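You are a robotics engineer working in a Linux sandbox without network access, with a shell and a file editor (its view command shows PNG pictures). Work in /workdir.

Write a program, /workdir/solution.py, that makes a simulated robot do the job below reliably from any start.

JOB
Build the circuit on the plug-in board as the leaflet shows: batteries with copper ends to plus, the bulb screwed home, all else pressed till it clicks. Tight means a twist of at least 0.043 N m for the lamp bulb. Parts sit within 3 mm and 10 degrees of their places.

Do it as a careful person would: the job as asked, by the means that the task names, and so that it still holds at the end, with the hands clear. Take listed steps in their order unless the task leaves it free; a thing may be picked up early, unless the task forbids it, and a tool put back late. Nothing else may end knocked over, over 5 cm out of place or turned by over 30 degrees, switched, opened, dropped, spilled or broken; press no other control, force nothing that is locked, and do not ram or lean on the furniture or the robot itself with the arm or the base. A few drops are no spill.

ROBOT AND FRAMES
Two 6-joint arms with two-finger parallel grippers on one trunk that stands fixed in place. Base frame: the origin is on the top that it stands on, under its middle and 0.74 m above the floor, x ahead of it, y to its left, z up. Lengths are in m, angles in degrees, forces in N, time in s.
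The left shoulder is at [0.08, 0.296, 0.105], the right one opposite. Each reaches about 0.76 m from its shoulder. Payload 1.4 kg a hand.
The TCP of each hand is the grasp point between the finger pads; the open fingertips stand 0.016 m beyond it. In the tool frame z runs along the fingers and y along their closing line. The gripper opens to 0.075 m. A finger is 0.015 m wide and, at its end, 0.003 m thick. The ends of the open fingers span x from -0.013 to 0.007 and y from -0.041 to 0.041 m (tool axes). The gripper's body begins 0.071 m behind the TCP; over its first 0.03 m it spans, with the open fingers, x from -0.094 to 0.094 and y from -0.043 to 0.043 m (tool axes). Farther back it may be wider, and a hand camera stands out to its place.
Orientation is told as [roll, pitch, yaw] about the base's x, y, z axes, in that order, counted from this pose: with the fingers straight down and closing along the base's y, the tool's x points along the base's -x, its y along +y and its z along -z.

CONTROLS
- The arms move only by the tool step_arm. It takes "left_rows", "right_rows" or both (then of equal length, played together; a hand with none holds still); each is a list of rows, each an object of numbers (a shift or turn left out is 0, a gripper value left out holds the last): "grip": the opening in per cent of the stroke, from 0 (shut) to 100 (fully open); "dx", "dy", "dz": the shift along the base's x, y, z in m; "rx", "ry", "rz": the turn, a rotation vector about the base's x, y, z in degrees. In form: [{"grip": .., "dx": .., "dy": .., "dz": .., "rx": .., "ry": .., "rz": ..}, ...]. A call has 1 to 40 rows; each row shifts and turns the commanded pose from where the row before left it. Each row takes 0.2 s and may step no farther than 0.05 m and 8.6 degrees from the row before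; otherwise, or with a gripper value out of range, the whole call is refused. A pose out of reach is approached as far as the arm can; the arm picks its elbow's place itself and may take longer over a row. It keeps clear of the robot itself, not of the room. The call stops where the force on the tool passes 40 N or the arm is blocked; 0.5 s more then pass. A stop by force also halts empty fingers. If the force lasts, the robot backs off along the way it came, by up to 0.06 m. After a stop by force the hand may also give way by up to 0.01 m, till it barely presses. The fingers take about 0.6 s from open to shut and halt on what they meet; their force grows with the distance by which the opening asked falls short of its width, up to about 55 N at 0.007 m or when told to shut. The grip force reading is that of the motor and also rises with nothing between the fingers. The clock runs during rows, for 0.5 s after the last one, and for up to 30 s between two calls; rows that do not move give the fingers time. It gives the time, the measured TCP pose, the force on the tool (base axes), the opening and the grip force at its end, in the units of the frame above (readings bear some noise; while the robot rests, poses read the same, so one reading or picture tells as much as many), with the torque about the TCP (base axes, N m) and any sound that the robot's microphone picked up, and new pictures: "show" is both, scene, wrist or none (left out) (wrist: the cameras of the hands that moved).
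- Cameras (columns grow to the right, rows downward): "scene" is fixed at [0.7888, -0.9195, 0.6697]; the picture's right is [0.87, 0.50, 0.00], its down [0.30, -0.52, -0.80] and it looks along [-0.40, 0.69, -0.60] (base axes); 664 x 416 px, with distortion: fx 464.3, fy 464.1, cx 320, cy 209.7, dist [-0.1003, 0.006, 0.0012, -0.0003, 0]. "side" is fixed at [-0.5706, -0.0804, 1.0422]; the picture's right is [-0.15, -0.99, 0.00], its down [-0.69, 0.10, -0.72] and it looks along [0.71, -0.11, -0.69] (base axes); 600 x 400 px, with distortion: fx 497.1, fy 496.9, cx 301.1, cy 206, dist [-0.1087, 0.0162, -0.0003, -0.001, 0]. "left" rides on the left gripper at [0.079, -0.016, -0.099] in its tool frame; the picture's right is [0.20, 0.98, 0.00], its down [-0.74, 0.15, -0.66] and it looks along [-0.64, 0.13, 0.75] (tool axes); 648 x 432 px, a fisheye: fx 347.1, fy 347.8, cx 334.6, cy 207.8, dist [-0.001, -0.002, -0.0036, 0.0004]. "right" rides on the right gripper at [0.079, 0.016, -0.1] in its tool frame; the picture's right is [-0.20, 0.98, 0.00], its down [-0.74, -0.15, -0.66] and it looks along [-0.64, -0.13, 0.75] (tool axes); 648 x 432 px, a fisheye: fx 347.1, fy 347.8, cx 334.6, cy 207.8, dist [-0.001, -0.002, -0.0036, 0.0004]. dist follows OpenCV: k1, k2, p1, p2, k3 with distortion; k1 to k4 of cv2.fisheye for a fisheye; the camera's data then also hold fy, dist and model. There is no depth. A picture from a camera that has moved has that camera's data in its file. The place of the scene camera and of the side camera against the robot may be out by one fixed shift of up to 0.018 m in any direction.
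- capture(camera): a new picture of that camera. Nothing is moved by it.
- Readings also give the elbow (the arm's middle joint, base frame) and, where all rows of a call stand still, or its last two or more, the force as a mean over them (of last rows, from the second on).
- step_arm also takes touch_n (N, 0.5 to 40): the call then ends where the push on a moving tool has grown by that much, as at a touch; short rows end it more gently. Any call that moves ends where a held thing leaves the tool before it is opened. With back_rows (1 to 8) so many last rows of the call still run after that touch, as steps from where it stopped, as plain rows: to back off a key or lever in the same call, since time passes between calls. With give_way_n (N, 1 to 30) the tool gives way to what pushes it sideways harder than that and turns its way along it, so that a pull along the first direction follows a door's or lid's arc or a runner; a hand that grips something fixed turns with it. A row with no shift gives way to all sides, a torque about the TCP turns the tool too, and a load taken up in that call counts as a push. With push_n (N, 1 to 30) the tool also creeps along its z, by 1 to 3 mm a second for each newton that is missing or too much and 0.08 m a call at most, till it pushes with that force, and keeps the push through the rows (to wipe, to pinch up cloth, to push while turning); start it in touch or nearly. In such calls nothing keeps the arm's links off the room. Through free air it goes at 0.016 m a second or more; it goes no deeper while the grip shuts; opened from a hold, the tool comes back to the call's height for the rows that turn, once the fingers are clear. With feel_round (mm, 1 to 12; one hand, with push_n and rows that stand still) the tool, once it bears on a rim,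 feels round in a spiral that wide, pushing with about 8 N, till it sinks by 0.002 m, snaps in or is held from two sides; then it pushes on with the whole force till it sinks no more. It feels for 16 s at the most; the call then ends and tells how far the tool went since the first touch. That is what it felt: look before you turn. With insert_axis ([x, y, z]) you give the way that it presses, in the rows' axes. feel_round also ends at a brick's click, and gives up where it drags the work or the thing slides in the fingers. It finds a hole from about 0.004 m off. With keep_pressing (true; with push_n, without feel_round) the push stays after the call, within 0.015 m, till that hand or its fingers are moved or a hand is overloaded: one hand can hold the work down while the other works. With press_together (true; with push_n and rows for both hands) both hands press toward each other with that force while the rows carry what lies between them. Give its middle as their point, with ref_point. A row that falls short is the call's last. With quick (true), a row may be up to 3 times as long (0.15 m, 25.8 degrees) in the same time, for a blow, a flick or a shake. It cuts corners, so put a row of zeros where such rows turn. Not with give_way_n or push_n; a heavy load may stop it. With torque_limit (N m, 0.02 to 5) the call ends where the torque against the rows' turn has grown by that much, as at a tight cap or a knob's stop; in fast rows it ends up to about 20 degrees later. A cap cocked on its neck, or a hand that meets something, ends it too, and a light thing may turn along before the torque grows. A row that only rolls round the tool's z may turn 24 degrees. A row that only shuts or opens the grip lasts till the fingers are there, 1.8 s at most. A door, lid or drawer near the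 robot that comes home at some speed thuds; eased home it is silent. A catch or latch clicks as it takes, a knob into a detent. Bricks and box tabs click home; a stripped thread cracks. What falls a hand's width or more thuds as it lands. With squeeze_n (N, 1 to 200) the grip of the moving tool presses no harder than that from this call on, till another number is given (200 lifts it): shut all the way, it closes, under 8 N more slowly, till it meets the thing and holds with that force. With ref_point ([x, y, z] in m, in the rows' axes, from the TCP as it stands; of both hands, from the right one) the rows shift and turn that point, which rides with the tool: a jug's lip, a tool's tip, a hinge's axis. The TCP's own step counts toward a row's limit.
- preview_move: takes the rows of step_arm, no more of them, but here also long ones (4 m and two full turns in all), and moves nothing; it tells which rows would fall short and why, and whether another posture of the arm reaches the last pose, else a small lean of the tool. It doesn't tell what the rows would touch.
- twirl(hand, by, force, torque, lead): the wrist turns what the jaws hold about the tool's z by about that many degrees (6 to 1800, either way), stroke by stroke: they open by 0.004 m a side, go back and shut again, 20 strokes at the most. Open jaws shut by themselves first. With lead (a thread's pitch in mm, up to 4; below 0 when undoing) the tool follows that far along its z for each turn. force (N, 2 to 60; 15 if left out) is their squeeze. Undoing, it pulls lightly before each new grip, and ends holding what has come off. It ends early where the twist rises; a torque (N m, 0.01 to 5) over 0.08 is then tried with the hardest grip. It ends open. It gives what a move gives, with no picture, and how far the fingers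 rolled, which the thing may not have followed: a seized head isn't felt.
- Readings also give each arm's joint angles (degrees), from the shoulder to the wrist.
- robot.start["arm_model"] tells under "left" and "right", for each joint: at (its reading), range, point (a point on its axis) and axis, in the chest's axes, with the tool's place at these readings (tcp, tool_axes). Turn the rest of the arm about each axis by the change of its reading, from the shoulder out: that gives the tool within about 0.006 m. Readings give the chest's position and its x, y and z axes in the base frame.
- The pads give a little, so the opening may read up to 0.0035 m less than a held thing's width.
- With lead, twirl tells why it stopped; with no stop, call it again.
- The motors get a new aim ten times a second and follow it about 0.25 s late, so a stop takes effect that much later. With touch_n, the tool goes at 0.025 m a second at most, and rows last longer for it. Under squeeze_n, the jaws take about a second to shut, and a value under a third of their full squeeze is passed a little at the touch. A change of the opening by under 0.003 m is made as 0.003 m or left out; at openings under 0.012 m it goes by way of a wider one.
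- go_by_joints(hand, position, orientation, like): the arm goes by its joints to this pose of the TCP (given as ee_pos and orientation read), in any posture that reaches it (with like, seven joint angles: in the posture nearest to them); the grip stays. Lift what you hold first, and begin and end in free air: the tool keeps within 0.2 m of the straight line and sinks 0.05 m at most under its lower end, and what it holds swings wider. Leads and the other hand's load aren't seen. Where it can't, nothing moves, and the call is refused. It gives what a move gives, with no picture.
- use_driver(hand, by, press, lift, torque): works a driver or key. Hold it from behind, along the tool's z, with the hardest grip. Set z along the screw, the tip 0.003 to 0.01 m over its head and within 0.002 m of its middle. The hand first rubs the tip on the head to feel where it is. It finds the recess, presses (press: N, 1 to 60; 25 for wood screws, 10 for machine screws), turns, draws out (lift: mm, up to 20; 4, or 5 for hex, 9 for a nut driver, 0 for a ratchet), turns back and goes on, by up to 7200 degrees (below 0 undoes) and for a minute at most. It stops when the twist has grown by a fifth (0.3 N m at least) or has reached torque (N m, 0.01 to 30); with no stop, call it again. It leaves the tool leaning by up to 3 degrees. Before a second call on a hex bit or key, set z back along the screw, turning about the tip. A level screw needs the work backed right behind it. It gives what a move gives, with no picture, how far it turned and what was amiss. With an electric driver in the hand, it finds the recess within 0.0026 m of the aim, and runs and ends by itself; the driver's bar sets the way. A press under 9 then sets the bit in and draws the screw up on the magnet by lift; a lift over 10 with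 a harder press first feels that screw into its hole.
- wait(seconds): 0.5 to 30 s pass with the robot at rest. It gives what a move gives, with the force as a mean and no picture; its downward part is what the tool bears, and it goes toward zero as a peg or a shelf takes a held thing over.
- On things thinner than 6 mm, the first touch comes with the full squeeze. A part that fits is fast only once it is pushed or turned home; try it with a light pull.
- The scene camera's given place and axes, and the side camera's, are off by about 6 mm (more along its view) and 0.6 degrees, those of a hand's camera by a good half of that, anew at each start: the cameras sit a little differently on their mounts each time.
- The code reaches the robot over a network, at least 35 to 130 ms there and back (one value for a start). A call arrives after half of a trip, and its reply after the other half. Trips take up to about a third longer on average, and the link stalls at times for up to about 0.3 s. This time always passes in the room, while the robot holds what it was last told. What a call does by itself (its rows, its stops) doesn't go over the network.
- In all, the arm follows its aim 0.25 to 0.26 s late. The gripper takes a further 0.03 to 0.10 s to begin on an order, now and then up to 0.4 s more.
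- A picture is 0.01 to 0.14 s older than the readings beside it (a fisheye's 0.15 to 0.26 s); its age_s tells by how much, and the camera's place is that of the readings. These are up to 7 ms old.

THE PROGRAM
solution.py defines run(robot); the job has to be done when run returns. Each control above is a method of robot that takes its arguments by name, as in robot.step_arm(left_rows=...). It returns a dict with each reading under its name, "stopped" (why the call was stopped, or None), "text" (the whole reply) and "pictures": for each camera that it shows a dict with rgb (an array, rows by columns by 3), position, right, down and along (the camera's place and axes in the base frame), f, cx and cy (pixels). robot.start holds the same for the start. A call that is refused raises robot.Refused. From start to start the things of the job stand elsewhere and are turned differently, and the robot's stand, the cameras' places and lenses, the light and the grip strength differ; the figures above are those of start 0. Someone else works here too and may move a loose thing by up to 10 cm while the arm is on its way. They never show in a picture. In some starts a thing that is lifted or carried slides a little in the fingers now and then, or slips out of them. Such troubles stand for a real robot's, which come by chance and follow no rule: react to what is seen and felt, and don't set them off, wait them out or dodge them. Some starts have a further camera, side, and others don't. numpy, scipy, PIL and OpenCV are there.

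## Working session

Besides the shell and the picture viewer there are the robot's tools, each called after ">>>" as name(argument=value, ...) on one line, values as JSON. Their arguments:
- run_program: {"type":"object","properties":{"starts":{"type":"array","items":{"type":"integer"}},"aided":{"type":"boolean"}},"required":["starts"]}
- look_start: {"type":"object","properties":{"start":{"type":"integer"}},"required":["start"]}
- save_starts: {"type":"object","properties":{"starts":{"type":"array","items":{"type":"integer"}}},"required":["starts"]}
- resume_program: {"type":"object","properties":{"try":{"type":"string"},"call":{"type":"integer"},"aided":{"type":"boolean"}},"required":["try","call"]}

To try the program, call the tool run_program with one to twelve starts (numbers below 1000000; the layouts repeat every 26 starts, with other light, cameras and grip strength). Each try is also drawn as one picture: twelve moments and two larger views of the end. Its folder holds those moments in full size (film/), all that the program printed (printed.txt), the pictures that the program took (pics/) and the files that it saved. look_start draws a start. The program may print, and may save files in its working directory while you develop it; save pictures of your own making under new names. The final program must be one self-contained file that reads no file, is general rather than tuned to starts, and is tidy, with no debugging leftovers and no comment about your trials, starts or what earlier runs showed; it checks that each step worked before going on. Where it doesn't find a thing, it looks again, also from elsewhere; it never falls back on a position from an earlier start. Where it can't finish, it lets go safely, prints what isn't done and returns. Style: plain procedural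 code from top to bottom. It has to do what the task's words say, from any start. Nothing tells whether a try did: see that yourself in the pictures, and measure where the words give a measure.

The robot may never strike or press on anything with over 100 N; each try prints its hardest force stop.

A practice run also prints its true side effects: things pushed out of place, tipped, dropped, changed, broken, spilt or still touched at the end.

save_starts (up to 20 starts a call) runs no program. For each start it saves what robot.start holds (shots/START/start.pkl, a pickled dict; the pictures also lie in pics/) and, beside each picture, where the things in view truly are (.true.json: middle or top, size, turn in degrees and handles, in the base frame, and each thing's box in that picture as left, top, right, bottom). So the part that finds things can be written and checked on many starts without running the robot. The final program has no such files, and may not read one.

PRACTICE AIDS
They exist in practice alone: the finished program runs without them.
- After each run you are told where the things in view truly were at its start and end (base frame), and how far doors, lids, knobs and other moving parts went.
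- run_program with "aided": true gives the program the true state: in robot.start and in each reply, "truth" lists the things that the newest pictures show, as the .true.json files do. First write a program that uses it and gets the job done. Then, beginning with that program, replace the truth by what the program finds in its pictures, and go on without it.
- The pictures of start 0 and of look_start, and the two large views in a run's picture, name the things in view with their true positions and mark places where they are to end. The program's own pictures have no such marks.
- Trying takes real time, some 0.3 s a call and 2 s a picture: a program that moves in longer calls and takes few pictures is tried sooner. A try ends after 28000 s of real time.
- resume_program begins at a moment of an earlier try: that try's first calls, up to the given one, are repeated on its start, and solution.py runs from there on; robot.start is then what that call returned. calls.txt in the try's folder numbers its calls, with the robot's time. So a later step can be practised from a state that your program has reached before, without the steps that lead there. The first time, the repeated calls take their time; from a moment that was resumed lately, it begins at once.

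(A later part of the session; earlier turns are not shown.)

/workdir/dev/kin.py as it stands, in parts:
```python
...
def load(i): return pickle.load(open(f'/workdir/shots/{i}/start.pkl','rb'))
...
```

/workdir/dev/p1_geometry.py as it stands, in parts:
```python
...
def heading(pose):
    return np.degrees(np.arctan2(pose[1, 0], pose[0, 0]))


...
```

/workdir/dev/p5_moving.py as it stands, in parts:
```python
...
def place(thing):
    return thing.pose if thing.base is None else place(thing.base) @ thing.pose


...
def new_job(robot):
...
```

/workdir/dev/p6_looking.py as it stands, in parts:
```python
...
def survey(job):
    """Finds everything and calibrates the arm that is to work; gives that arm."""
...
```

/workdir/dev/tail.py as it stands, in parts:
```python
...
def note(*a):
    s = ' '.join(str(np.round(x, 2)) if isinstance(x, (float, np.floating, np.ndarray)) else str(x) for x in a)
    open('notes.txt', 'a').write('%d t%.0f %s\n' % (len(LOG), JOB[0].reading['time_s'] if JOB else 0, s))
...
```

```bash
cd /workdir/dev; cat p5_moving.py p6_looking.py p7_gripping.py
```

```text
# ---------------------------------------------------------------- what is known of the robot and the table

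# Doubts about an arm: joint offsets (deg), lean of its foot (rad), camera mount (m, rad), sag (deg per m of lever).
ARM_DOUBT = np.r_[1, 2, 2, 2, 3, 3, 0.02, 0.02, spread(3, 3, 3, 0.4, 0.4, 0.4), 2, 2, 4, 4]
MAST = [rod(110, 0, 110, "hand"), rod(60, 0, 900, "hand")]
OTHER_ARM = [box(100, 110, -110, 310, "hand")], [box(350, 100, -40, 110, "hand", x=125)], [box(200, 140, -250, 20, "hand")]


def new_thing(job, kind, pose, base=None):
    """A thing whose pose is counted from its base, which is another thing, an arm's tool or None for the table."""
    job.things.append(SimpleNamespace(kind=kind, pose=pose, base=base))
    return job.things[-1]


def place(thing):
    return thing.pose if thing.base is None else place(thing.base) @ thing.pose


def put(thing, pose, base):
    thing.pose, thing.base = pose if base is None else inverse(place(base)) @ pose, base


def family(job, thing):
    return [thing] + [member for child in job.things if child.base is thing for member in family(job, child)]


def group(job, thing):
    """A thing and all that it carries, as (offset, shape)."""
    return [(inverse(place(thing)) @ place(member), SHAPES[member.kind]) for member in family(job, thing)]


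def scene(job, without=()):
    return [(place(thing), SHAPES[thing.kind]) for thing in job.things if not any(thing is other for other in without)]


def held(job, arm):
    return [thing for thing in job.things if thing.base is arm]


def read_tool(reading, hand):
    pose = shift(*reading[hand + "_ee_pos"])
    pose[:3, :3] = Rotation.from_euler("xyz", reading[hand + "_orientation"], degrees=True).as_matrix()
    return pose @ FINGERS_DOWN


def foot_lean(hand, errors):
    return shift(*arm_foot(hand)) @ from_vector([0, 0, 0, errors[6], errors[7], 0]) @ shift(*-arm_foot(hand))


def joint_errors(hand, q, errors):
    """By how much the joints truly stand off their readings."""
    *joints, tool = arm_frames(hand, q)
    weight = carry(tool, (-0.03, 0, -0.1))
    axes = [joint[:3, 1] for joint in joints[:3]] + [joints[3][:3, 2] * SIDE[hand]]
    levers = [axis[1] * (weight - joint[:3, 3])[0] - axis[0] * (weight - joint[:3, 3])[1]
              for axis, joint in zip(axes, joints)]
    return errors[:6] + np.r_[0, errors[14:] * levers, 0]


def true_tool(hand, q, errors):
    return foot_lean(hand, errors) @ tool_pose(hand, q + joint_errors(hand, q, errors))


def posture(arm, pose, margin=3.0):
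    """The joint readings at which the tool truly has this pose; None if it is out of reach."""
    q = joint_angles(arm.hand, inverse(foot_lean(arm.hand, arm.errors)) @ pose)
    if q is None:
        return None
    q = q - joint_errors(arm.hand, q - arm.errors[:6], arm.errors)
    return q if (q > JOINT_LOW + margin).all() and (q < JOINT_HIGH - margin).all() and q[2] > 26 + margin else None


def take_reading(job, reading):
    for arm in job.arms.values():
        arm.read = read_tool(reading, arm.hand)
        arm.q = joint_angles(arm.hand, arm.read)
        if arm.q is None:
            arm.q = np.delete(reading[arm.hand + "_joint angles"], 2)
        arm.pose, arm.gap = true_tool(arm.hand, arm.q, arm.errors), reading[arm.hand + "_finger_gap"]
    job.reading = reading
    return reading


def new_job(robot):
    job = SimpleNamespace(robot=robot, things=[], arms={}, landmarks=0,
                          cameras={name: given_pose(picture) for name, picture in robot.start["pictures"].items()
                                   if name not in SIDE})
    for hand in SIDE:
        mount = inverse(read_tool(robot.start, hand)) @ given_pose(robot.start["pictures"][hand])
        job.arms[hand] = SimpleNamespace(hand=hand, base=None, errors=np.zeros(len(ARM_DOUBT)), mount=mount,
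                                         sightings=[])
    take_reading(job, robot.start)
    return job


# ---------------------------------------------------------------- keeping clear

def line_of(start, end, count, radius):
    return np.c_[np.linspace(start, end, count), np.full(count, radius)]


# Balls (x, y, z, radius) that cover one finger, and the rest of the hand, in the tool's frame.
FINGER_BALLS = np.vstack([line_of((5, 1, 14.5), (5, 3, -10), 8, 1.5), line_of((-3, 1, 14.5), (-19, 3, -10), 8, 1.5),
                          line_of((0, 2, 4), (-6, 4, -10), 4, 2.5), line_of((3, 5, -15), (0, 17, -51), 7, 5),
                          line_of((-19, 5, -15), (-41, 17, -51), 7, 5), line_of((-4, 15, -64), (-84, 15, -64), 6, 13)]) / 1000
HAND_BALLS = np.vstack([line_of((-44, -45, -92), (-44, 45, -92), 4, 26), line_of((-44, 0, -112), (-44, 0, -166), 3, 42),
                        line_of((0, 0, -115), (70, 0, -105), 5, 12), line_of((82, -16, -103), (82, 16, -103), 2, 15)]) / 1000


def balls(arm, q, gap, load=()):
    """Centres and radii of balls that cover the hand, its load of (offset, shape) and the forearm."""
    _, elbow, forearm, wrist, tool = (foot_lean(arm.hand, arm.errors) @ frame
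                                      for frame in arm_frames(arm.hand, q + arm.errors[:6]))
    finger = FINGER_BALLS + (0, gap / 2, 0, 0)
    hand = np.vstack([finger, finger * (1, -1, 1, 1), HAND_BALLS] +
                     [np.c_[carry(offset, part.corners[::4]), np.zeros(len(part.corners[::4]))]
                      for offset, shape in load for part in shape])
    hand[:, :3] = carry(tool, hand[:, :3])
    return hand, np.vstack([line_of(elbow[:3, 3], forearm[:3, 3], 5, 0.06), [*wrist[:3, 3], 0.055]]), elbow[:3, 3]


def obstacles(job, arm, without=()):
    """The faces of all that this arm must not touch, and the index of the first face of each solid."""
    other = job.arms["left" if arm.hand == "right" else "right"]
    solids = scene(job, [*without, *held(job, arm)]) + [(np.eye(4), MAST)]
    shoulder, elbow, *_ = arm_frames(other.hand, other.q)
    solids += zip((shoulder, elbow, other.pose), OTHER_ARM)
    planes = [part.planes @ inverse(pose) for pose, shape in solids for part in shape if not part.printed]
    return np.vstack(planes), np.cumsum([0] + [len(faces) for faces in planes[:-1]])


def distances(walls, points):
    planes, firsts = walls
    return np.minimum(np.maximum.reduceat(points @ planes[:, :3].T + planes[:, 3], firsts, axis=1).min(1), points[:, 2])


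def clearance(walls, arm, q, gap, load=()):
    hand, forearm, elbow = balls(arm, q, gap, load)
    both, foot = np.vstack([hand, forearm]), arm_foot(arm.hand)
    own = np.vstack([np.linspace(foot * (1, 1, 0), foot, 4), np.linspace(foot, elbow, 8)])
    return min((distances(walls, both[:, :3]) - both[:, 3]).min(),
               (np.linalg.norm(hand[:, None, :3] - own, axis=2).min(1) - hand[:, 3]).min() - 0.035)


def route(job, arm, goal):
    """Postures by which the arm gets to the goal without coming closer to anything than it has to."""
    walls, load = obstacles(job, arm), [(thing.pose, SHAPES[thing.kind]) for thing in held(job, arm)]
    ends = [(q, clearance(walls, arm, q, arm.gap, load)) for q in (arm.q, goal)]

    def free(a, b):
        steps = np.linspace(a, b, int(abs(b - a).max() / 2.5) + 3)[1:-1]
        for q in steps[np.argsort(abs(np.linspace(-1, 1, len(steps))))]:
            wanted = min(0.025, *(room - 0.002 + 0.0006 * abs(q - end).max() for end, room in ends))
            if clearance(walls, arm, q, arm.gap, load) < wanted:
                return False
        return True

    def raised(q, lift, fold):
        return np.clip(q - np.array([0, lift + fold, -1.3 * fold, 0.3 * fold, 0, 0]), JOINT_LOW + 4, JOINT_HIGH - 4)

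    choices = [[]]
    for lift, fold in ((5, 0), (10, 0), (5, 10), (18, 0), (10, 20), (30, 0), (20, 35), (45, 10)):
        choices += [[raised((arm.q + goal) / 2, lift, fold)], [raised(arm.q, lift, fold), raised(goal, lift, fold)]]
    high = [np.r_[q[0], -25, 115, 60, 90, q[5]] for q in (arm.q, goal)]
    choices += [high, [raised(arm.q, 15, 5), *high, raised(goal, 15, 5)]]
    for vias in choices:
        path = [arm.q, *vias, goal]
        if all(free(a, b) for a, b in zip(path, path[1:])):
            return path[1:]
    return None


# ---------------------------------------------------------------- moving

def rows_between(poses):
    steps = [difference(a, b) for a, b in zip(poses, poses[1:])]
    return [dict(zip(("dx", "dy", "dz", "rx", "ry", "rz"), map(float, np.r_[step[:3], np.degrees(step[3:])])))
            for step in steps]


def play(job, arm, rows, **options):
    return take_reading(job, job.robot.step_arm(**{arm.hand + "_rows": rows}, **options))


def swing(job, arm, goal):
    """Moves straight in the joints; tells whether nothing stopped it."""
    for count in range(1, 200):
        poses = [tool_pose(arm.hand, q) for q in np.linspace(arm.q, goal, count + 1)]
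        if (np.max([apart(a, b) for a, b in zip(poses, poses[1:])], axis=0) < (0.04, 8)).all():
            break
    rows = rows_between(poses) + [{}]
    return not any(play(job, arm, rows[k:k + 40])["stopped"] for k in range(0, len(rows), 40))


def travel(job, arm, goal):
    """Takes the arm to a posture by a free way."""
    path = None if goal is None else route(job, arm, goal)
    if path is None:
        raise Trouble("there is no free way")
    for q in path:
        if not swing(job, arm, q):
            raise Trouble("the arm was stopped on its way")


def slide(job, arm, pose, pace=0.015, **options):
    """Moves the tool in a straight line to a pose close by."""
    goal = posture(arm, pose, -5.0)
    if goal is None:
        raise Trouble("a place is out of reach")
    step = difference(arm.read, tool_pose(arm.hand, goal))
    count = int(min(max(np.linalg.norm(step[:3]) / pace, np.degrees(np.linalg.norm(step[3:])) / 6), 38)) + 1
    return play(job, arm, rows_between([nudged(arm.read, step * k / count) for k in range(count + 1)]) + [{}], **options)


def settle(job, arm, pose, tolerance=0.0006, tries=4):
    """Repeats a small move till the soft joints have brought the tool there."""
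    for _ in range(tries):
        distance, angle = apart(arm.pose, pose)
        if distance < tolerance and angle < 1000 * tolerance:
            return
        slide(job, arm, pose)


def open_to(job, arm, gap):
    play(job, arm, [{"grip": float(np.clip(100 * gap / STROKE, 0, 100))}])


def raised_posture(arm):
    """The arm drawn up over its foot, where it hides nothing and is in nobody's way."""
    return np.r_[arm.q[0], -15, 45, 80, 90, 0]


def bearing_of(arm, point):
    way = point[:2] - arm_foot(arm.hand)[:2]
    return np.degrees(np.arctan2(way[1], way[0]))


# ---------------------------------------------------------------- looking and calibrating

ROUGH, FAIR, CLOSE = spread(15, 15, 15, 4, 4, 6), spread(8, 8, 4, 1, 1, 4), spread(3, 3, 2, 0.5, 0.5, 2)
BACKLASH = spread(0.7, 0.7, 0.7, 0.2, 0.2, 0.2)


def camera_mount(arm, errors):
    return arm.mount @ from_vector(errors[8:14])


def look(job, arm):
    picture = job.robot.capture(camera=arm.hand)["pictures"][arm.hand]
    return make_view(picture, arm.pose @ camera_mount(arm, arm.errors), hand_shapes(arm.pose, arm.gap))


def fixed_views(job):
    for name, pose in job.cameras.items():
        yield make_view(job.robot.capture(camera=name)["pictures"][name], pose)


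def weights(information, floor):
    return np.linalg.cholesky(np.linalg.inv(4 * np.linalg.inv(information + 1e-2 * np.eye(6)) + np.diag(floor ** 2))).T


def level(pose):
    return shift(pose[0, 3], pose[1, 3]) @ turn("z", heading(pose))


def calibrate(job, arm):
    """Finds the errors of the arm with which all sightings of a landmark agree and lie flat on the table."""
    marks = {mark: level(true_tool(arm.hand, q, arm.errors) @ camera_mount(arm, arm.errors) @ seen)
             for mark, q, seen, _ in arm.sightings}
    size = len(ARM_DOUBT)

    def misses(unknowns):
        errors, moves = unknowns[:size] * ARM_DOUBT, dict(zip(marks, unknowns[size:].reshape(-1, 3)))
        mount = camera_mount(arm, errors)
        out = [unknowns[:size]]
        for mark, q, seen, weight in arm.sightings:
            landmark = marks[mark] @ shift(*moves[mark][:2] / 100) @ turn("z", moves[mark][2])
            out.append(weight @ to_vector(inverse(landmark) @ true_tool(arm.hand, q, errors) @ mount @ seen))
        return np.concatenate(out)

    start = np.r_[arm.errors / ARM_DOUBT, np.zeros(3 * len(marks))]
    arm.errors = least_squares(misses, start, loss="soft_l1", f_scale=2, max_nfev=12, ftol=1e-4).x[:size] * ARM_DOUBT
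    take_reading(job, job.reading)


def learn(job, arm, view, thing, found):
    """Adds a sighting of a thing that stands on the table to the arm's calibration."""
    seen = inverse(view.pose) @ found.pose
    arm.sightings.append((thing.mark, arm.q, seen, weights(found.information, BACKLASH)))
    calibrate(job, arm)
    view.pose, view.hand = arm.pose @ camera_mount(arm, arm.errors), hand_shapes(arm.pose, arm.gap)
    thing.pose = view.pose @ seen


def merit(found):
    return found.share * found.colour * np.sqrt(found.count)


def credible(found):
    return found is not None and found.count > 45 and found.share > 0.45 and found.colour > 0.45


def refit(view, pose, members, doubt, others=(), span=0):
    """Fits a group that is expected within so many pixels of a pose, and judges its colours too."""
    start = aligned(view, pose, members, others, span) if span else pose
    reaches = (16, 10, 6, 4, 3, 2) if doubt is ROUGH else (7, 5, 3, 2, 2) if view.fisheye else (4, 3, 2)
    found = fit(view, start, members, doubt, others, reaches)
    found.colour = colour_match(view, found.pose, members, others)
    return found


def detect(view, members, doubt, others=(), near=None, within=0.15, hints=()):
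    """The best pose on the table for a group in this picture; None if it isn't there."""
    poses = candidates(view, members, 4, near, within)
    poses += [poses[0] @ turn("z", 180)] + [aligned(view, hint, members, others, 70) for hint in hints]
    found = max((refit(view, pose, members, doubt, others) for pose in poses), key=merit)
    return found if credible(found) else None


def stocked(kind):
    return [(np.eye(4), SHAPES[kind])] + [(shift(x / 1000, y / 1000, z / 1000), SHAPES[part])
                                          for part, x, y, z in SEATS[kind]]


def new_landmark(job, thing):
    """From here on, sightings of this thing aren't compared with the earlier ones."""
    job.landmarks += 1
    thing.mark = job.landmarks


def vantages(job, arm, point, distances=(0.2, 0.25, 0.32)):
    """Free postures over all low things from which the hand's camera looks at a point, the best first."""
    walls, out = obstacles(job, arm), []
    for distance, tilt, side in product(distances, (0, 12, 25, 40), range(-80, 81, 20)):
        tool = shift(*point) @ turn("z", bearing_of(arm, point) + side) @ turn("y", -tilt) @ FINGERS_DOWN
        tool = tool @ shift(*-(arm.mount[:3, 3] + distance * np.array([-0.42, 0, 0.91])))
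        q = posture(arm, tool, 5.0)
        if q is not None and tool[2, 3] > 0.12 and clearance(walls, arm, q, arm.gap) > 0.02:
            out.append((tilt + abs(side) / 2 + 300 * abs(distance - distances[0]), q))
    return [q for _, q in sorted(out, key=lambda pair: pair[0])]


def views_from(job, arm, postures):
    for q in postures:
        try:
            travel(job, arm, q)
        except Trouble:
            continue
        yield look(job, arm)


def lookouts(arm):
    """Postures close to the arm's foot, from where it points now toward the other arm."""
    poses = [shift(*arm_foot(arm.hand)[:2], 0.15) @ turn("z", -SIDE[arm.hand] * inward) @ shift(0.18) @ turn("y", -8)
             for inward in np.arange(arm.q[0], 60, 30)]
    return [posture(arm, pose @ FINGERS_DOWN) for pose in poses]


def assume_leaflet(job, board):
    """Keeps the arm out of all the room behind the board till the leaflet has been seen."""
    job.things = [thing for thing in job.things if thing.kind != "leaflet"]
    for x in (-0.06, 0.06):
        new_thing(job, "leaflet", level(board) @ shift(x, 0.21))


def find_board(job, views):
    """Finds the board with the camera of the nearer hand, and gives that arm."""
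    guesses = [found.pose for view in views if (found := detect(view, stocked("board"), ON_TABLE))][:1]
    middle = guesses[0][:3, 3] if guesses else np.array([0.3, -0.01, 0])
    for arm in sorted(job.arms.values(), key=lambda arm: np.linalg.norm(middle - arm_foot(arm.hand))):
        postures = lookouts(arm)
        hints = [guess @ turn("z", yaw + off) for guess in guesses for yaw in (0, 180) for off in (-5, 0, 5)]
        if guesses:
            assume_leaflet(job, max(hints[1::3], key=lambda hint: hint[:3, 1] @ (middle - arm_foot(arm.hand))))
            postures = vantages(job, arm, middle, (0.27, 0.22, 0.32))[:3] + postures
        for view in views_from(job, arm, postures):
            found = detect(view, stocked("board"), ROUGH, hints=hints)
            if found and found.count > 400:
                job.board = new_thing(job, "board", found.pose)
                new_landmark(job, job.board)
                learn(job, arm, view, job.board, found)
                assume_leaflet(job, job.board.pose)
                return arm
        travel(job, arm, raised_posture(arm))
    raise Trouble("the board can't be found")


def study_board(job, arm):
    """Calibrates the arm with pictures of the board from postures as different as can be; gives these pictures."""
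    board, views, chosen = job.board, [], [arm.q]
    choices = np.array([q for x in (-0.07, 0.07) for y in (-0.04, 0.03)
                        for q in vantages(job, arm, carry(board.pose, (x, y, 0.02)), (0.22, 0.3))])
    for _ in range(12):
        novelty = np.linalg.norm((choices[:, None] - np.array(chosen)) * (2, 1, 1, 1, 1, 0.6), axis=2).min(1)
        chosen.append(choices[novelty.argmax()])
    for view in views_from(job, arm, chosen[1:]):
        found = refit(view, board.pose, group(job, board), ROUGH, span=60)
        if credible(found):
            learn(job, arm, view, board, found)
            views.append((view, inverse(board.pose) @ view.pose))
        if len(views) >= 7:
            break
    for view, from_board in views:
        view.hand = [(board.pose @ from_board @ inverse(view.pose) @ pose, shape) for pose, shape in view.hand]
        view.pose = board.pose @ from_board
    return [view for view, _ in views]


def tie_cameras(job, views):
    """Shifts the fixed cameras so that they see the board where the hand's camera does."""
    for name, view in zip(job.cameras, views):
        found = detect(view, stocked("board"), ON_TABLE, near=job.board.pose[:3, 3], within=0.08)
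        if found:
            seen = min((level(found.pose) @ turn("z", yaw) for yaw in (0, 180)), key=lambda pose: apart(pose, job.board.pose)[1])
            job.cameras[name] = view.pose = level(job.board.pose) @ inverse(seen) @ view.pose


def find_leaflet(job, views):
    behind, best = level(job.board.pose) @ shift(y=0.26), []
    for view in views:
        found = detect(view, stocked("leaflet"), FAIR if view.fisheye else ON_TABLE, near=behind[:3, 3], within=0.22)
        if found and apart(found.pose, behind)[1] < 45:
            best.append(found)
    if best:
        job.things = [thing for thing in job.things if thing.kind != "leaflet"]
        new_thing(job, "leaflet", level(max(best, key=merit).pose))


def search_views(job, arm, near=None):
    """Ever more pictures: of a given place, from the fixed cameras, and of all the table within reach."""
    if near is not None:
        yield from views_from(job, arm, vantages(job, arm, near, (0.3, 0.25, 0.2))[:1])
    travel(job, arm, raised_posture(arm))
    yield from fixed_views(job)
    foot, ahead = arm_foot(arm.hand) * (1, 1, 0), bearing_of(arm, job.board.pose[:3, 3])
    points = [foot + carry(turn("z", ahead + side), (radius, 0, 0.02))
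              for radius in (0.25, 0.42, 0.6) for side in range(-75, 76, 25)]
    points.sort(key=lambda point: np.linalg.norm(point - (job.board.pose[:3, 3] if near is None else near)))
    for point in points:
        yield from views_from(job, arm, vantages(job, arm, point, (0.3, 0.25, 0.2))[:1])


def find_holders(job, arm, views):
    missing = [kind for kind in SEATS if SEATS[kind]]
    for view in chain(views, search_views(job, arm)):
        for kind in list(missing):
            found = detect(view, stocked(kind), FAIR if view.fisheye else ON_TABLE)
            if found and found.share > 0.55 and found.colour > 0.55:
                holder = new_thing(job, kind, level(found.pose))
                new_landmark(job, holder)
                for (offset, _), (part, *_) in zip(stocked(kind)[1:], SEATS[kind]):
                    new_thing(job, part, offset, holder)
                missing.remove(kind)
        if not missing:
            return


def survey(job):
    """Finds everything and calibrates the arm that is to work; gives that arm."""
    for arm in job.arms.values():
        swing(job, arm, raised_posture(arm))
    views = list(fixed_views(job))
    arm = find_board(job, views)
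    close_views = study_board(job, arm)
    tie_cameras(job, views)
    find_leaflet(job, views + close_views)
    find_holders(job, arm, views + close_views)
    return arm


# ---------------------------------------------------------------- choosing a grip

BLOCKS = ("switch", "lamp", "motor", "buzzer", "link")
PAD = 0.007  # the middle of the pads' touch lies so far beyond the TCP
SPARE = 0.016  # the fingers open so much wider than the part


def grips(kind):
    """Ways to hold a part, each with the tool's pose in the part's frame, the width held and a cost."""
    if kind in BLOCKS:
        spots = [(shift(z=0.0125) @ turn("z", yaw), 0.022, 0) for yaw in (0, 180)]
        spots += [(shift(z=0.0125) @ turn("z", yaw), 0.05, 25) for yaw in (90, 270)]
    elif kind == "battery":
        spots = [(shift(x) @ turn("x", roll) @ turn("z", yaw) @ shift(z=0.0035), 0.014, 1500 * abs(x))
                 for x in (0, -0.006, 0.006) for roll in range(0, 360, 10) for yaw in (0, 180)]
    else:
        height, width = (0.027, 0.02) if kind == "bulb" else (0.0185, 0.014)
        spots = [(shift(z=height) @ turn("z", yaw), width, 0) for yaw in range(0, 360, 15)]
    return [SimpleNamespace(tool=spot @ turn("y", tilt) @ FINGERS_DOWN @ shift(z=-PAD), width=width, cost=cost)
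            for spot, width, cost in spots for tilt in range(-140, 141, 5)]


def symmetries(kind):
    if kind in BLOCKS:
        return [np.eye(4), turn("z", 180)]
    return [turn("x" if kind == "battery" else "z", angle) for angle in range(0, 360, 10)]


def slant(tool):
    return np.degrees(np.arccos(np.clip(-tool[2, 2], -1, 1)))


def strain(walls, arm, tool, width, backing=0.035):
    """How awkward it is to come to this pose with open fingers and to lift from it; None where it can't be done."""
    postures = [posture(arm, pose) for pose in (tool, tool @ shift(z=-backing), shift(z=0.035) @ tool)]
    if any(q is None for q in postures):
        return None
    room = min(clearance(walls, arm, q, width + SPARE) for q in (postures[0], (postures[0] + postures[1]) / 2))
    if room < 0.001:
        return None
    margin = np.min(np.minimum(postures - JOINT_LOW, JOINT_HIGH - postures))
    return slant(tool) + 2 * max(0, 10 - margin) + 5000 * max(0, 0.003 - room) + abs(postures[0][5]) / 30


def plan_move(job, arm, part, goals):
    """The least awkward grip with which a part can be taken and set down at one of these poses; None if there's none."""
    walls, best, start = obstacles(job, arm, [part]), None, place(part)
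    for grip in sorted(grips(part.kind), key=lambda grip: slant(start @ grip.tool) + grip.cost):
        least = slant(start @ grip.tool) + grip.cost
        if least > (100 if best is None else best.cost):
            break
        taking = strain(walls, arm, start @ grip.tool, grip.width)
        if taking is None:
            continue
        for goal in sorted(goals, key=lambda goal: slant(goal @ grip.tool)):
            if slant(goal @ grip.tool) > (70 if best is None else best.cost - taking - grip.cost):
                break
            setting = strain(walls, arm, goal @ grip.tool, grip.width)
            if setting is not None and (best is None or taking + setting + grip.cost < best.cost):
                best = SimpleNamespace(tool=grip.tool, width=grip.width, goal=goal, cost=taking + setting + grip.cost)
    return best
```

```bash
cd /workdir/dev; cat build.sh tail.py wraps.py dv.py v.py kin.py t19.py t20.py; sed -n 1,40p t12.py
```

```text
#!/bin/bash
# build.sh final | dev | <experiment file>
cd /workdir/dev
case $1 in
 final) cat p[0-9]_*.py > ../solution.py;;
 dev) cat p[0-9]_*.py tail.py > ../solution.py;;
 *) cat p[0-9]_*.py $1 tail.py > ../solution.py;;
esac
python -m py_compile ../solution.py && wc -l ../solution.py


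# ======== dev tail
import pickle as _pk, time as _tm, traceback as _tb
np.set_printoptions(precision=2, suppress=True, linewidth=170)
_U = np.array([1e3, 1e3, 1e3, 57.3, 57.3, 57.3])
LOG = []; JOB = []
def _snap():
    if not JOB: return None
    j = JOB[0]
    return dict(things=[(t.kind, place(t), None if t.base is None else getattr(t.base, 'kind', 'tool')) for t in j.things], errors={h: a.errors.copy() for h, a in j.arms.items()}, mount={h: a.mount for h, a in j.arms.items()}, cameras=dict(j.cameras))
def note(*a):
    s = ' '.join(str(np.round(x, 2)) if isinstance(x, (float, np.floating, np.ndarray)) else str(x) for x in a)
    open('notes.txt', 'a').write('%d t%.0f %s\n' % (len(LOG), JOB[0].reading['time_s'] if JOB else 0, s))
class _Proxy:
    def __init__(s, r): s.r = r; s.start = r.start; s.Refused = r.Refused
    def __getattr__(s, n):
        def f(**kw):
            import sys
            st = []; fr = sys._getframe(1)
            while fr and len(st) < 7: st.append(fr.f_code.co_name); fr = fr.f_back
            sn = _snap(); r = getattr(s.r, n)(**kw); r2 = dict(r)
            if r.get('pictures'): r2['pictures'] = {c: dict(p, rgb=cv2.imencode('.png', p['rgb'])[1]) for c, p in r['pictures'].items()}
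            LOG.append((n, '<'.join(st), kw, r2, sn))
            ex = {k: v for k, v in r.items() if not k.startswith(('left_', 'right_', 'chest', 'right joints', 'left joints')) and k not in ('text', 'pictures', 'truth', 'time_s') and v}
            if ex: note('   !', '<'.join(st[:4]), ex)
            return r
        return f
def _wrap(name, show):
    g = globals()
    if name not in g: return
    f = g[name]
    def w(*a, **k):
        try: r = f(*a, **k)
        except Trouble as e: note(name, 'Trouble:', e); raise
        s = show(r, *a, **k)
        if s is not None: note(name, *s)
        return r
    g[name] = w
_new_job = new_job
def new_job(robot): JOB[:] = [_new_job(robot)]; return JOB[0]
exec(open('/workdir/dev/wraps.py').read())
_run = run
def run(robot):
    t0 = _tm.time(); c0 = _tm.process_time()
    try: _run(_Proxy(robot))
    except Exception: print(_tb.format_exc()[-1500:])
    finally:
        LOG.append(('end', '', {}, {}, _snap()))
        _pk.dump(LOG, open('log.pkl', 'wb')); _pk.dump({k: v for k, v in robot.start.items() if k != 'pictures'}, open('start.pkl', 'wb'))
        if JOB: _pk.dump({h: (a.sightings, a.errors, a.mount) for h, a in JOB[0].arms.items()}, open('cal.pkl', 'wb'))
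        print('calls', len(LOG), 'pics', sum(l[0] == 'capture' for l in LOG), 'real %.0f cpu %.0f' % (_tm.time() - t0, _tm.process_time() - c0))
def _f(r): return ('None',) if r is None else (r.pose[:3,3]*1e3, heading(r.pose), 'share', r.share, r.count, 'col', r.colour)
_wrap('detect', lambda r, view, members, *a, **k: ([n for n in SHAPES if SHAPES[n] is members[0][1]][0], 'wrist' if view.fisheye else 'fixed', *_f(r)))
_wrap('learn', lambda r, job, arm, view, thing, found: (thing.kind, *_f(found), arm.errors[:6], arm.errors[6:8]*57.3, arm.errors[8:14]*_U, arm.errors[14:]))
# dev helpers on top of the parts
import glob,pickle,time
for f in sorted(glob.glob('/workdir/dev/p[0-9]_*.py')): exec(compile(open(f).read(),f,'exec'))
from v import grid,lab,up,log as runlog
np.set_printoptions(precision=4,suppress=True,linewidth=170)
U=np.array([1e3,1e3,1e3,57.3,57.3,57.3])
def rpose(r,h):
    T=shift(*r[h+'_ee_pos']); T[:3,:3]=Rotation.from_euler('xyz',r[h+'_orientation'],degrees=True).as_matrix(); return T@FINGERS_DOWN
X0=np.array([2.1405,0.4502,-0.0379,0.1803,3.5667,-4.8143,0.0009,0.0006,-0.0023,0.0003,0.0041,0.0034])
def views(n,X=X0,h='right'):
    out=[]; last=None
    for nm,t,k,r in runlog(n):
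        if nm!='capture' and h+'_ee_pos' in r: last=r
        if h in r.get('pictures',{}):
            p=r['pictures'][h]; T=rpose(last,h); M=inverse(T)@given_pose(p)@from_vector(X[6:]); q=joint_angles(h,T)
            Tt=tool_pose(h,q+X[:6]); g=last[h+'_finger_gap']; v=make_view(p,Tt@M,hand_shapes(Tt,g)); v.tool=Tt;v.tag=t;v.q=q;v.M=M;v.gap=g; out.append(v)
    return out
def draw(v,group,others=(),at=None,r=None,size=450,edges=False):
    b=outline(v,group,others,spacing=2.)
    if at is None: lo,hi=(b.pixels.min(0),b.pixels.max(0)) if len(b.pixels) else (np.zeros(2),v.size); c=(lo+hi)/2; w=(hi-lo).max()/2+12
    else: c=project(v,at); w=r/np.linalg.norm(at-v.pose[:3,3])*v.focal[0]
    s=size/2/w; A=np.array([[s,0,size/2-s*c[0]],[0,s,size/2-s*c[1]]]); im=cv2.warpAffine(np.ascontiguousarray(v.rgb[:,:,::-1]).astype('u1'),A,(size,size),flags=cv2.INTER_CUBIC)
    for u in b.pixels: cv2.circle(im,tuple(np.int32((A@[*u,1])*16)),14,(255,0,255),-1,cv2.LINE_AA,4)
    return lab(im,getattr(v,'tag',''))
I4=np.eye(4)
def cost(v,T,shape,doubt,others=(),reaches=(3,2)):
    r=fit(v,T,[(I4,shape)],doubt,others,reaches); b=outline(v,[(r.pose,shape)],others,spacing=1.5)
    if len(b.points)<5: return 0,0,r.pose
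    o,s=find_edges(v,b,2.5); w=np.clip((s-.15)/.3,0,1); return (w*np.minimum(o*o,2.)+(1-w)*2).sum(),len(o),r.pose
def tune(make,P,vs,T,doubt,others=(),steps=(1,.5,.25),first=(10,6,3,2)):
    P=dict(P); Ts=[fit(v,T,[(I4,make(**P))],doubt,others,first).pose for v in vs]
    def tot(P):
        sh=make(**P); o=[cost(v,t,sh,doubt,others) for v,t in zip(vs,Ts)]; return sum(a[0] for a in o)/sum(a[1] for a in o),[a[2] for a in o]
    best,Ts=tot(P)
    for st in steps:
        for k in P:
            for sg in (1,-1):
                moved=False
                while True:
                    Q=dict(P);Q[k]+=sg*st; c,t=tot(Q)
                    if c<best-1e-4: best,P,moved=c,Q,True; tn=t
                    else: break
                if moved: Ts=tn; break
    print('%.3f'%best,P); print(np.round([to_vector(inverse(T)@t)*U for t in Ts],1)); return P,Ts
def rlog(name):
    L=pickle.load(open(glob.glob(f'/workdir/runs/{name}*/log.pkl')[0] if '/' not in name else name,'rb')); return L
def rviews(name):
    """index -> view as the program believed it"""
    L=rlog(name); out={}; last=pickle.load(open(glob.glob(f'/workdir/runs/{name}*/start.pkl')[0],'rb'))
    for i,(n,st,kw,r,sn) in enumerate(L):
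        if 'right_ee_pos' in r: last=r
        for c,p in (r.get('pictures') or {}).items():
            p=dict(p,rgb=cv2.imdecode(p['rgb'],1))
            if c in SIDE:
                q=joint_angles(c,read_tool(last,c)); T=true_tool(c,q,sn['errors'][c]); g=last[c+'_finger_gap']
                v=make_view(p,T@sn['mount'][c]@from_vector(sn['errors'][c][8:14]),hand_shapes(T,g)); v.tool=T; v.q=q; v.gap=g
            else: v=make_view(p,sn['cameras'][c])
            v.tag='%d %s'%(i+1,st.replace('look<','').replace('w<','')[:40]); v.before=sn['things']; v.after=L[i+1][4]['things']; v.cam=c; out[i+1]=v
    return out
def show(v,things=None,scale=1.):
    im=up(np.ascontiguousarray(v.rgb[:,:,::-1]).astype('u1'),scale); things=v.after if things is None else things
    if things:
        b=outline(v,[(T,SHAPES[k]) for k,T,_ in things],spacing=3/scale)
        for u in b.pixels: cv2.circle(im,tuple(np.int32(((u+.5)*scale-.5)*16)),10,(255,0,255),-1,cv2.LINE_AA,4)
    return lab(im,v.tag)
import cv2,numpy as np,pickle,glob
def bgr(p): return np.ascontiguousarray(p['rgb'][:,:,::-1])
def grid(ims,cols=3,name='a'):
    H=max(i.shape[0] for i in ims);W=max(i.shape[1] for i in ims)
    ims=[cv2.copyMakeBorder(i,0,H-i.shape[0],0,W-i.shape[1],0) for i in ims]
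    while len(ims)%cols: ims.append(ims[0]*0)
    cv2.imwrite(f'/workdir/v/{name}.jpg',np.vstack([np.hstack(ims[j:j+cols]) for j in range(0,len(ims),cols)]),[1,92])
def lab(im,t):
    im=im.copy(); cv2.putText(im,str(t),(4,16),0,.55,(0,0,0),3); cv2.putText(im,str(t),(4,16),0,.55,(255,255,255),1); return im
def up(im,f): return cv2.resize(im,None,fx=f,fy=f,interpolation=cv2.INTER_CUBIC)
def log(n): return pickle.load(open(glob.glob(f'/workdir/runs/{n:03d}_*/log.pkl')[0],'rb'))
def pics(L): return [(t,c,p) for n,t,k,r in L for c,p in r.get('pictures',{}).items()]
import numpy as np, pickle, json, glob
from scipy.spatial.transform import Rotation as Rot
R0=np.diag([-1.,1,-1])
def rv(v): return Rot.from_rotvec(np.asarray(v,float)).as_matrix()
def load(i): return pickle.load(open(f'/workdir/shots/{i}/start.pkl','rb'))
def truth(i):
    T={}
    for f in sorted(glob.glob(f'/workdir/shots/{i}/pics/*.true.json')):
        for t in json.load(open(f))['things']: T[(t['name'],tuple(t['centre']))]=t
    return list(T.values())
def fk(m,q,chest=(0,0,.105)):
    T=np.eye(4);T[:3,3]=chest; out=[]
    for a,p,q0,qq in zip(m['axis'],m['point'],m['at'],q):
        a=np.array(a);p=np.array(p)
        out.append((T[:3,:3]@p+T[:3,3],T[:3,:3]@a))
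        if np.linalg.norm(a)<.5: continue
        R=rv(a/np.linalg.norm(a)*np.radians(qq-q0)); S=np.eye(4);S[:3,:3]=R;S[:3,3]=p-R@p
        T=T@S
    S=np.eye(4);S[:3,:3]=np.array(m['tool_axes']).T;S[:3,3]=m['tcp']
    return T@S,out
from t12 import *
class R: pass
def fake(i):
    r=R(); r.start=load(i); job=new_job(r); TP=true_poses(i); job.board=new_thing(job,'board',TP['board'])
    arm=job.arms['left' if TP['board'][1,3]>0 else 'right']
    for a in job.arms.values(): a.q=raised_posture(a); a.pose=tool_pose(a.hand,a.q)
    if 'leaflet' in TP: new_thing(job,'leaflet',TP['leaflet'])
    for k in SEATS:
        if SEATS[k]:
            h=new_thing(job,k,TP[k])
            for (o,_),(p,*_) in zip(stocked(k)[1:],SEATS[k]): new_thing(job,p,o,h)
    return job,arm
G={'battery':(-74,69,31.4),'switch':(68,69,20),'lamp':(48,23,20),'link':(48,-23,20),'motor':(-48,-23,20),'buzzer':(48,-69,20),'bulb':(48,23,45),'propeller':(-48,-23,66)}
if __name__=='__main__':
  for i in range(int(sys.argv[1]),26,2):
    job,arm=fake(i); s='%2d'%i; t0=time.time()
    for p in job.things:
        if p.kind in G:
            g=job.board.pose@shift(*np.array(G[p.kind])/1e3); b=plan_move(job,arm,p,[g@k for k in symmetries(p.kind)])
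            s+=' %s '%p.kind[:3]+('  NONE ' if b is None else '%2.0f/%2.0f%s'%(slant(place(p)@b.tool),slant(b.goal@b.tool),'L ' if b.width>.04 else '  '))
    print(s,'%.0fs'%(time.time()-t0))
from t19 import *
for i in range(int(sys.argv[1]),26,2):
    job,arm=fake(i); s='%2d'%i
    for p in job.things:
        if p.kind!='battery': continue
        P=place(p); d=P[:2,3]-arm_foot(arm.hand)[:2]; r=np.linalg.norm(d); phi=(heading(P)-bearing_of(arm,P[:3,3])+180)%360-180
        if r<.6: continue
        walls=obstacles(job,arm,[p]); best=None
        for x,roll,yaw,tilt in product((0,-.004,-.008,.004,.008),range(-70,71,5),(0,180),range(-75,76,5)):
            T=P@shift(x)@turn('x',roll)@turn('z',yaw)@turn('y',tilt)@FINGERS_DOWN@shift(z=-.0115)
            if slant(T)>75: continue
            q=posture(arm,T,2)
            if q is None: continue
            hand,fo,el=balls(arm,q,.022); dd=distances(walls,hand[:,:3])-hand[:,3]; n=len(FINGER_BALLS)
            tips=np.r_[0:20,n:n+20]; ct=dd[tips].min(); cb=np.delete(dd,tips).min(); cf=(distances(walls,fo[:,:3])-fo[:,3]).min()
            sc=min(ct*1e3,2.5)+min(min(cb,cf)*1e3-6,0)/2-slant(T)/100
            if best is None or sc>best[0]: best=(sc,x*1e3,roll,tilt,slant(T),q[2],q[5],ct*1e3,cb*1e3,cf*1e3)
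        s+=' | r%.0f phi%4.0f '%(r*1e3,phi)+('NONE' if best is None else 'x%3.0f roll%3.0f tilt%3.0f sl%3.0f q3 %2.0f q6%4.0f tip%4.1f body%3.0f arm%3.0f'%best[1:])
    print(s)
from dv import *
from kin import truth,load
import sys
def tp(t,z=0): return shift(*t['centre'][:2],z)@turn('z',t['yaw'])
def members(n): return [(I4,SHAPES[n])]+[(shift(x/1e3,y/1e3,z/1e3),SHAPES[k]) for k,x,y,z in SEATS[n]]
def true_poses(i):
    T=truth(i); g=lambda n:[t for t in T if t['name']==n]; o={}
    for n,k,off in (('board','circuit board',I4),('large holder','lamp block',shift(.04,.04)),('small holder','motor block',shift(.035)),('bulb holder','lamp bulb',shift(0,.036)),('leaflet','leaflet',I4)):
        if g(k): o[n]=tp(g(k)[0])@off
    b=g('battery')
    if len(b)==2: o['battery holder']=shift(*np.mean([k['centre'][:2] for k in b],0))@turn('z',b[0]['yaw'])@shift(0,-.001)
    return o
if __name__=='__main__':
  out=[]
  for i in range(int(sys.argv[1]),26,2):
    st=load(i); TP=true_poses(i)
    for c in ('scene','side','left','right'):
        p=st['pictures'][c]; v=make_view(p,given_pose(p))
        for n in SEATS:
            m=members(n); t0=time.time(); res=[]
            for T in candidates(v,m,4):
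                r=fit(v,T,m,ON_TABLE if c[0]=='s' else spread(15,15,15,4,4,6),(),(4,3,2) if c[0]=='s' else (16,10,6,4,3,2))
                d=min([apart(r.pose@turn('z',a),TP[n]) for a in ((0,180) if n=='board' else (0,))],key=lambda d:d[1]) if n in TP else (9,9)
                res.append((r.share,r.count,colour_match(v,r.pose,m),*d))
            out.append((i,c,n,res,time.time()-t0,n in TP and in_picture(v,project(v,TP[n][:3,3]))))
  pickle.dump(out,open('/tmp/det%s.pkl'%sys.argv[1],'wb'))
```

```bash
cd /workdir/dev; cat > e5.py <<'EOF'


def run(robot):
    job = new_job(robot)
    arm = survey(job)
    note('things', *['%s %s %.1f |' % (t.kind, np.round(place(t)[:3, 3] * 1e3), heading(place(t))) for t in job.things if t.base is None])
EOF
./build.sh e5.py; cat /workdir/shots/0/pics/000_scene.true.json | python -c "
import json,sys
d=json.load(sys.stdin)
for t in d['things']: print({k:v for k,v in t.items() if k!='box'})
print([k for k in d if k!='things'])"
```

```text
1142 ../solution.py
{'name': 'circuit board', 'centre': [0.374, -0.196, 0.02], 'size': [0.24, 0.19, 0.04], 'yaw': -59.0, 'tilt': 0, 'foot_top_z': [0.0, 0.04]}
{'name': 'battery', 'centre': [0.623, -0.493, 0.023], 'size': [0.048, 0.014, 0.014], 'yaw': -63.0, 'tilt': 9, 'foot_top_z': [0.015, 0.031]}
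{'name': 'battery', 'centre': [0.663, -0.473, 0.023], 'size': [0.048, 0.014, 0.014], 'yaw': -63.0, 'tilt': 9, 'foot_top_z': [0.015, 0.031]}
{'name': 'switch block', 'centre': [0.552, -0.417, 0.035], 'size': [0.05, 0.022, 0.041], 'yaw': -45.0, 'tilt': 0, 'foot_top_z': [0.014, 0.055]}
{'name': 'link block', 'centre': [0.142, -0.126, 0.03], 'size': [0.05, 0.022, 0.032], 'yaw': -47.0, 'tilt': 0, 'foot_top_z': [0.014, 0.046]}
{'name': 'lamp block', 'centre': [0.495, -0.36, 0.036], 'size': [0.05, 0.022, 0.043], 'yaw': -45.0, 'tilt': 0, 'foot_top_z': [0.014, 0.057]}
{'name': 'motor block', 'centre': [0.127, -0.044, 0.048], 'size': [0.05, 0.022, 0.068], 'yaw': -47.0, 'tilt': 0, 'foot_top_z': [0.014, 0.082]}
{'name': 'link block', 'centre': [0.552, -0.304, 0.03], 'size': [0.05, 0.022, 0.032], 'yaw': -45.0, 'tilt': 0, 'foot_top_z': [0.014, 0.046]}
{'name': 'link block', 'centre': [0.609, -0.36, 0.03], 'size': [0.05, 0.022, 0.032], 'yaw': -45.0, 'tilt': 0, 'foot_top_z': [0.014, 0.046]}
{'name': 'buzzer block', 'centre': [0.208, -0.064, 0.035], 'size': [0.05, 0.022, 0.041], 'yaw': -47.0, 'tilt': 0, 'foot_top_z': [0.014, 0.055]}
{'name': 'lamp bulb', 'centre': [0.212, 0.105, 0.03], 'size': [0.02, 0.019, 0.035], 'yaw': -38.0, 'tilt': 0, 'foot_top_z': [0.012, 0.047]}
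{'name': 'toy propeller', 'centre': [0.249, 0.145, 0.023], 'size': [0.047, 0.052, 0.022], 'yaw': -38.0, 'tilt': 0, 'foot_top_z': [0.012, 0.034]}
{'name': 'bulb holder', 'centre': [0.234, 0.133, 0.011], 'size': [0.07, 0.11, 0.021], 'yaw': -38.0, 'tilt': 0, 'foot_top_z': [0.0, 0.021]}
{'name': 'leaflet', 'centre': [0.618, -0.042, 0.133], 'size': [0.42, 0.193, 0.265], 'yaw': -37.0, 'tilt': 0, 'foot_top_z': [0.0, 0.265]}
{'name': 'small block holder', 'centre': [0.151, -0.07, 0.013], 'size': [0.144, 0.144, 0.026], 'yaw': -47.0, 'tilt': 0, 'foot_top_z': [0.0, 0.026]}
['time_s']
```

View /workdir/start0/pics/000_side.png

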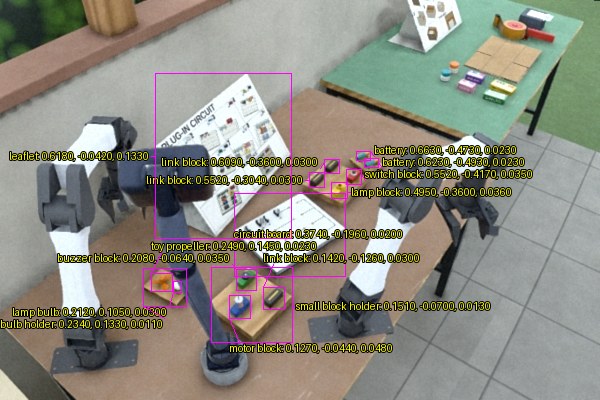

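>>> run_program(starts=[0,13])

```text
start 0: the program ran to its end; ended at 46 s after 24 calls; force stops 0; side effects: none; picture: runs/009_start0/film.png
truly, at the start (base frame, m): circuit board middle [0.374, -0.196, 0.02], turned -59.0 degrees; battery middle [0.623, -0.493, 0.023], turned -63.0 degrees; battery middle [0.663, -0.473, 0.023], turned -63.0 degrees; switch block middle [0.552, -0.417, 0.035], turned -45.0 degrees; link block middle [0.142, -0.126, 0.03], turned -47.0 degrees; lamp block middle [0.495, -0.36, 0.036], turned -45.0 degrees; motor block middle [0.127, -0.044, 0.048], turned -47.0 degrees; link block middle [0.552, -0.304, 0.03], turned -45.0 degrees; link block middle [0.609, -0.36, 0.03], turned -45.0 degrees; buzzer block middle [0.208, -0.064, 0.035], turned -47.0 degrees; lamp bulb middle [0.212, 0.105, 0.03], turned -38.0 degrees; toy propeller middle [0.249, 0.145, 0.023], turned -38.0 degrees; bulb holder middle [0.234, 0.133, 0.011], turned -38.0 degrees; leaflet middle [0.618, -0.042, 0.133], turned -37.0 degrees; small block holder middle [0.151, -0.07, 0.013], turned -47.0 degrees
truly, at the end (base frame, m): circuit board middle [0.374, -0.196, 0.02], turned -59.0 degrees; battery middle [0.623, -0.493, 0.023], turned -63.0 degrees; battery middle [0.663, -0.473, 0.023], turned -63.0 degrees; switch block middle [0.552, -0.417, 0.035], turned -45.0 degrees; link block middle [0.142, -0.126, 0.03], turned -47.0 degrees; lamp block middle [0.495, -0.36, 0.036], turned -45.0 degrees; motor block middle [0.127, -0.044, 0.048], turned -47.0 degrees; link block middle [0.552, -0.304, 0.03], turned -45.0 degrees; link block middle [0.609, -0.36, 0.03], turned -45.0 degrees; buzzer block middle [0.208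, -0.064, 0.035], turned -47.0 degrees; lamp bulb middle [0.212, 0.105, 0.03], turned -38.0 degrees; toy propeller middle [0.249, 0.145, 0.023], turned -38.0 degrees; large block holder middle [0.552, -0.36, 0.013], turned -45.0 degrees; small block holder middle [0.151, -0.07, 0.013], turned -47.0 degrees; battery holder middle [0.642, -0.484, 0.011], turned -63.0 degrees; leaflet middle [0.618, -0.042, 0.133], turned -37.0 degrees
calls 25 pics 11 real 51 cpu 13

start 13: the program ran to its end; ended at 41 s after 20 calls; force stops 0; side effects: none; picture: runs/009_start13/film.png
truly, at the start (base frame, m): circuit board middle [0.326, 0.236, 0.02], turned -130.0 degrees; battery middle [0.08, -0.106, 0.023], turned -149.0 degrees; battery middle [0.103, -0.144, 0.023], turned -149.0 degrees; switch block middle [0.062, 0.08, 0.035], turned -127.0 degrees; link block middle [0.375, 0.473, 0.03], turned -128.0 degrees; lamp block middle [0.111, 0.143, 0.036], turned -127.0 degrees; motor block middle [0.453, 0.5, 0.048], turned -128.0 degrees; link block middle [0.174, 0.095, 0.03], turned -127.0 degrees; link block middle [0.126, 0.031, 0.03], turned -127.0 degrees; buzzer block middle [0.446, 0.418, 0.035], turned -128.0 degrees; lamp bulb middle [0.526, 0.582, 0.03], turned -114.0 degrees; toy propeller middle [0.574, 0.557, 0.023], turned -114.0 degrees; battery holder middle [0.09, -0.124, 0.011], turned -149.0 degrees; small block holder middle [0.432, 0.473, 0.013], turned -128.0 degrees; bulb holder middle [0.559, 0.568, 0.011], turned -114.0 degrees; large block holder middle [0.118, 0.087, 0.013], turned -127.0 degrees
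truly, at the end (base frame, m): circuit board middle [0.326, 0.236, 0.02], turned -130.0 degrees; battery middle [0.08, -0.106, 0.023], turned -149.0 degrees; battery middle [0.103, -0.144, 0.023], turned -149.0 degrees; switch block middle [0.062, 0.08, 0.035], turned -127.0 degrees; link block middle [0.375, 0.473, 0.03], turned -128.0 degrees; lamp block middle [0.111, 0.143, 0.036], turned -127.0 degrees; motor block middle [0.453, 0.5, 0.048], turned -128.0 degrees; link block middle [0.174, 0.095, 0.03], turned -127.0 degrees; link block middle [0.126, 0.031, 0.03], turned -127.0 degrees; buzzer block middle [0.446, 0.418, 0.035], turned -128.0 degrees; lamp bulb middle [0.526, 0.582, 0.03], turned -114.0 degrees; toy propeller middle [0.574, 0.557, 0.023], turned -114.0 degrees; small block holder middle [0.432, 0.473, 0.013], turned -128.0 degrees; leaflet middle [0.565, 0.11, 0.133], turned -139.0 degrees; large block holder middle [0.118, 0.087, 0.013], turned -127.0 degrees; bulb holder middle [0.559, 0.568, 0.011], turned -114.0 degrees
calls 21 pics 10 real 46 cpu 13
```

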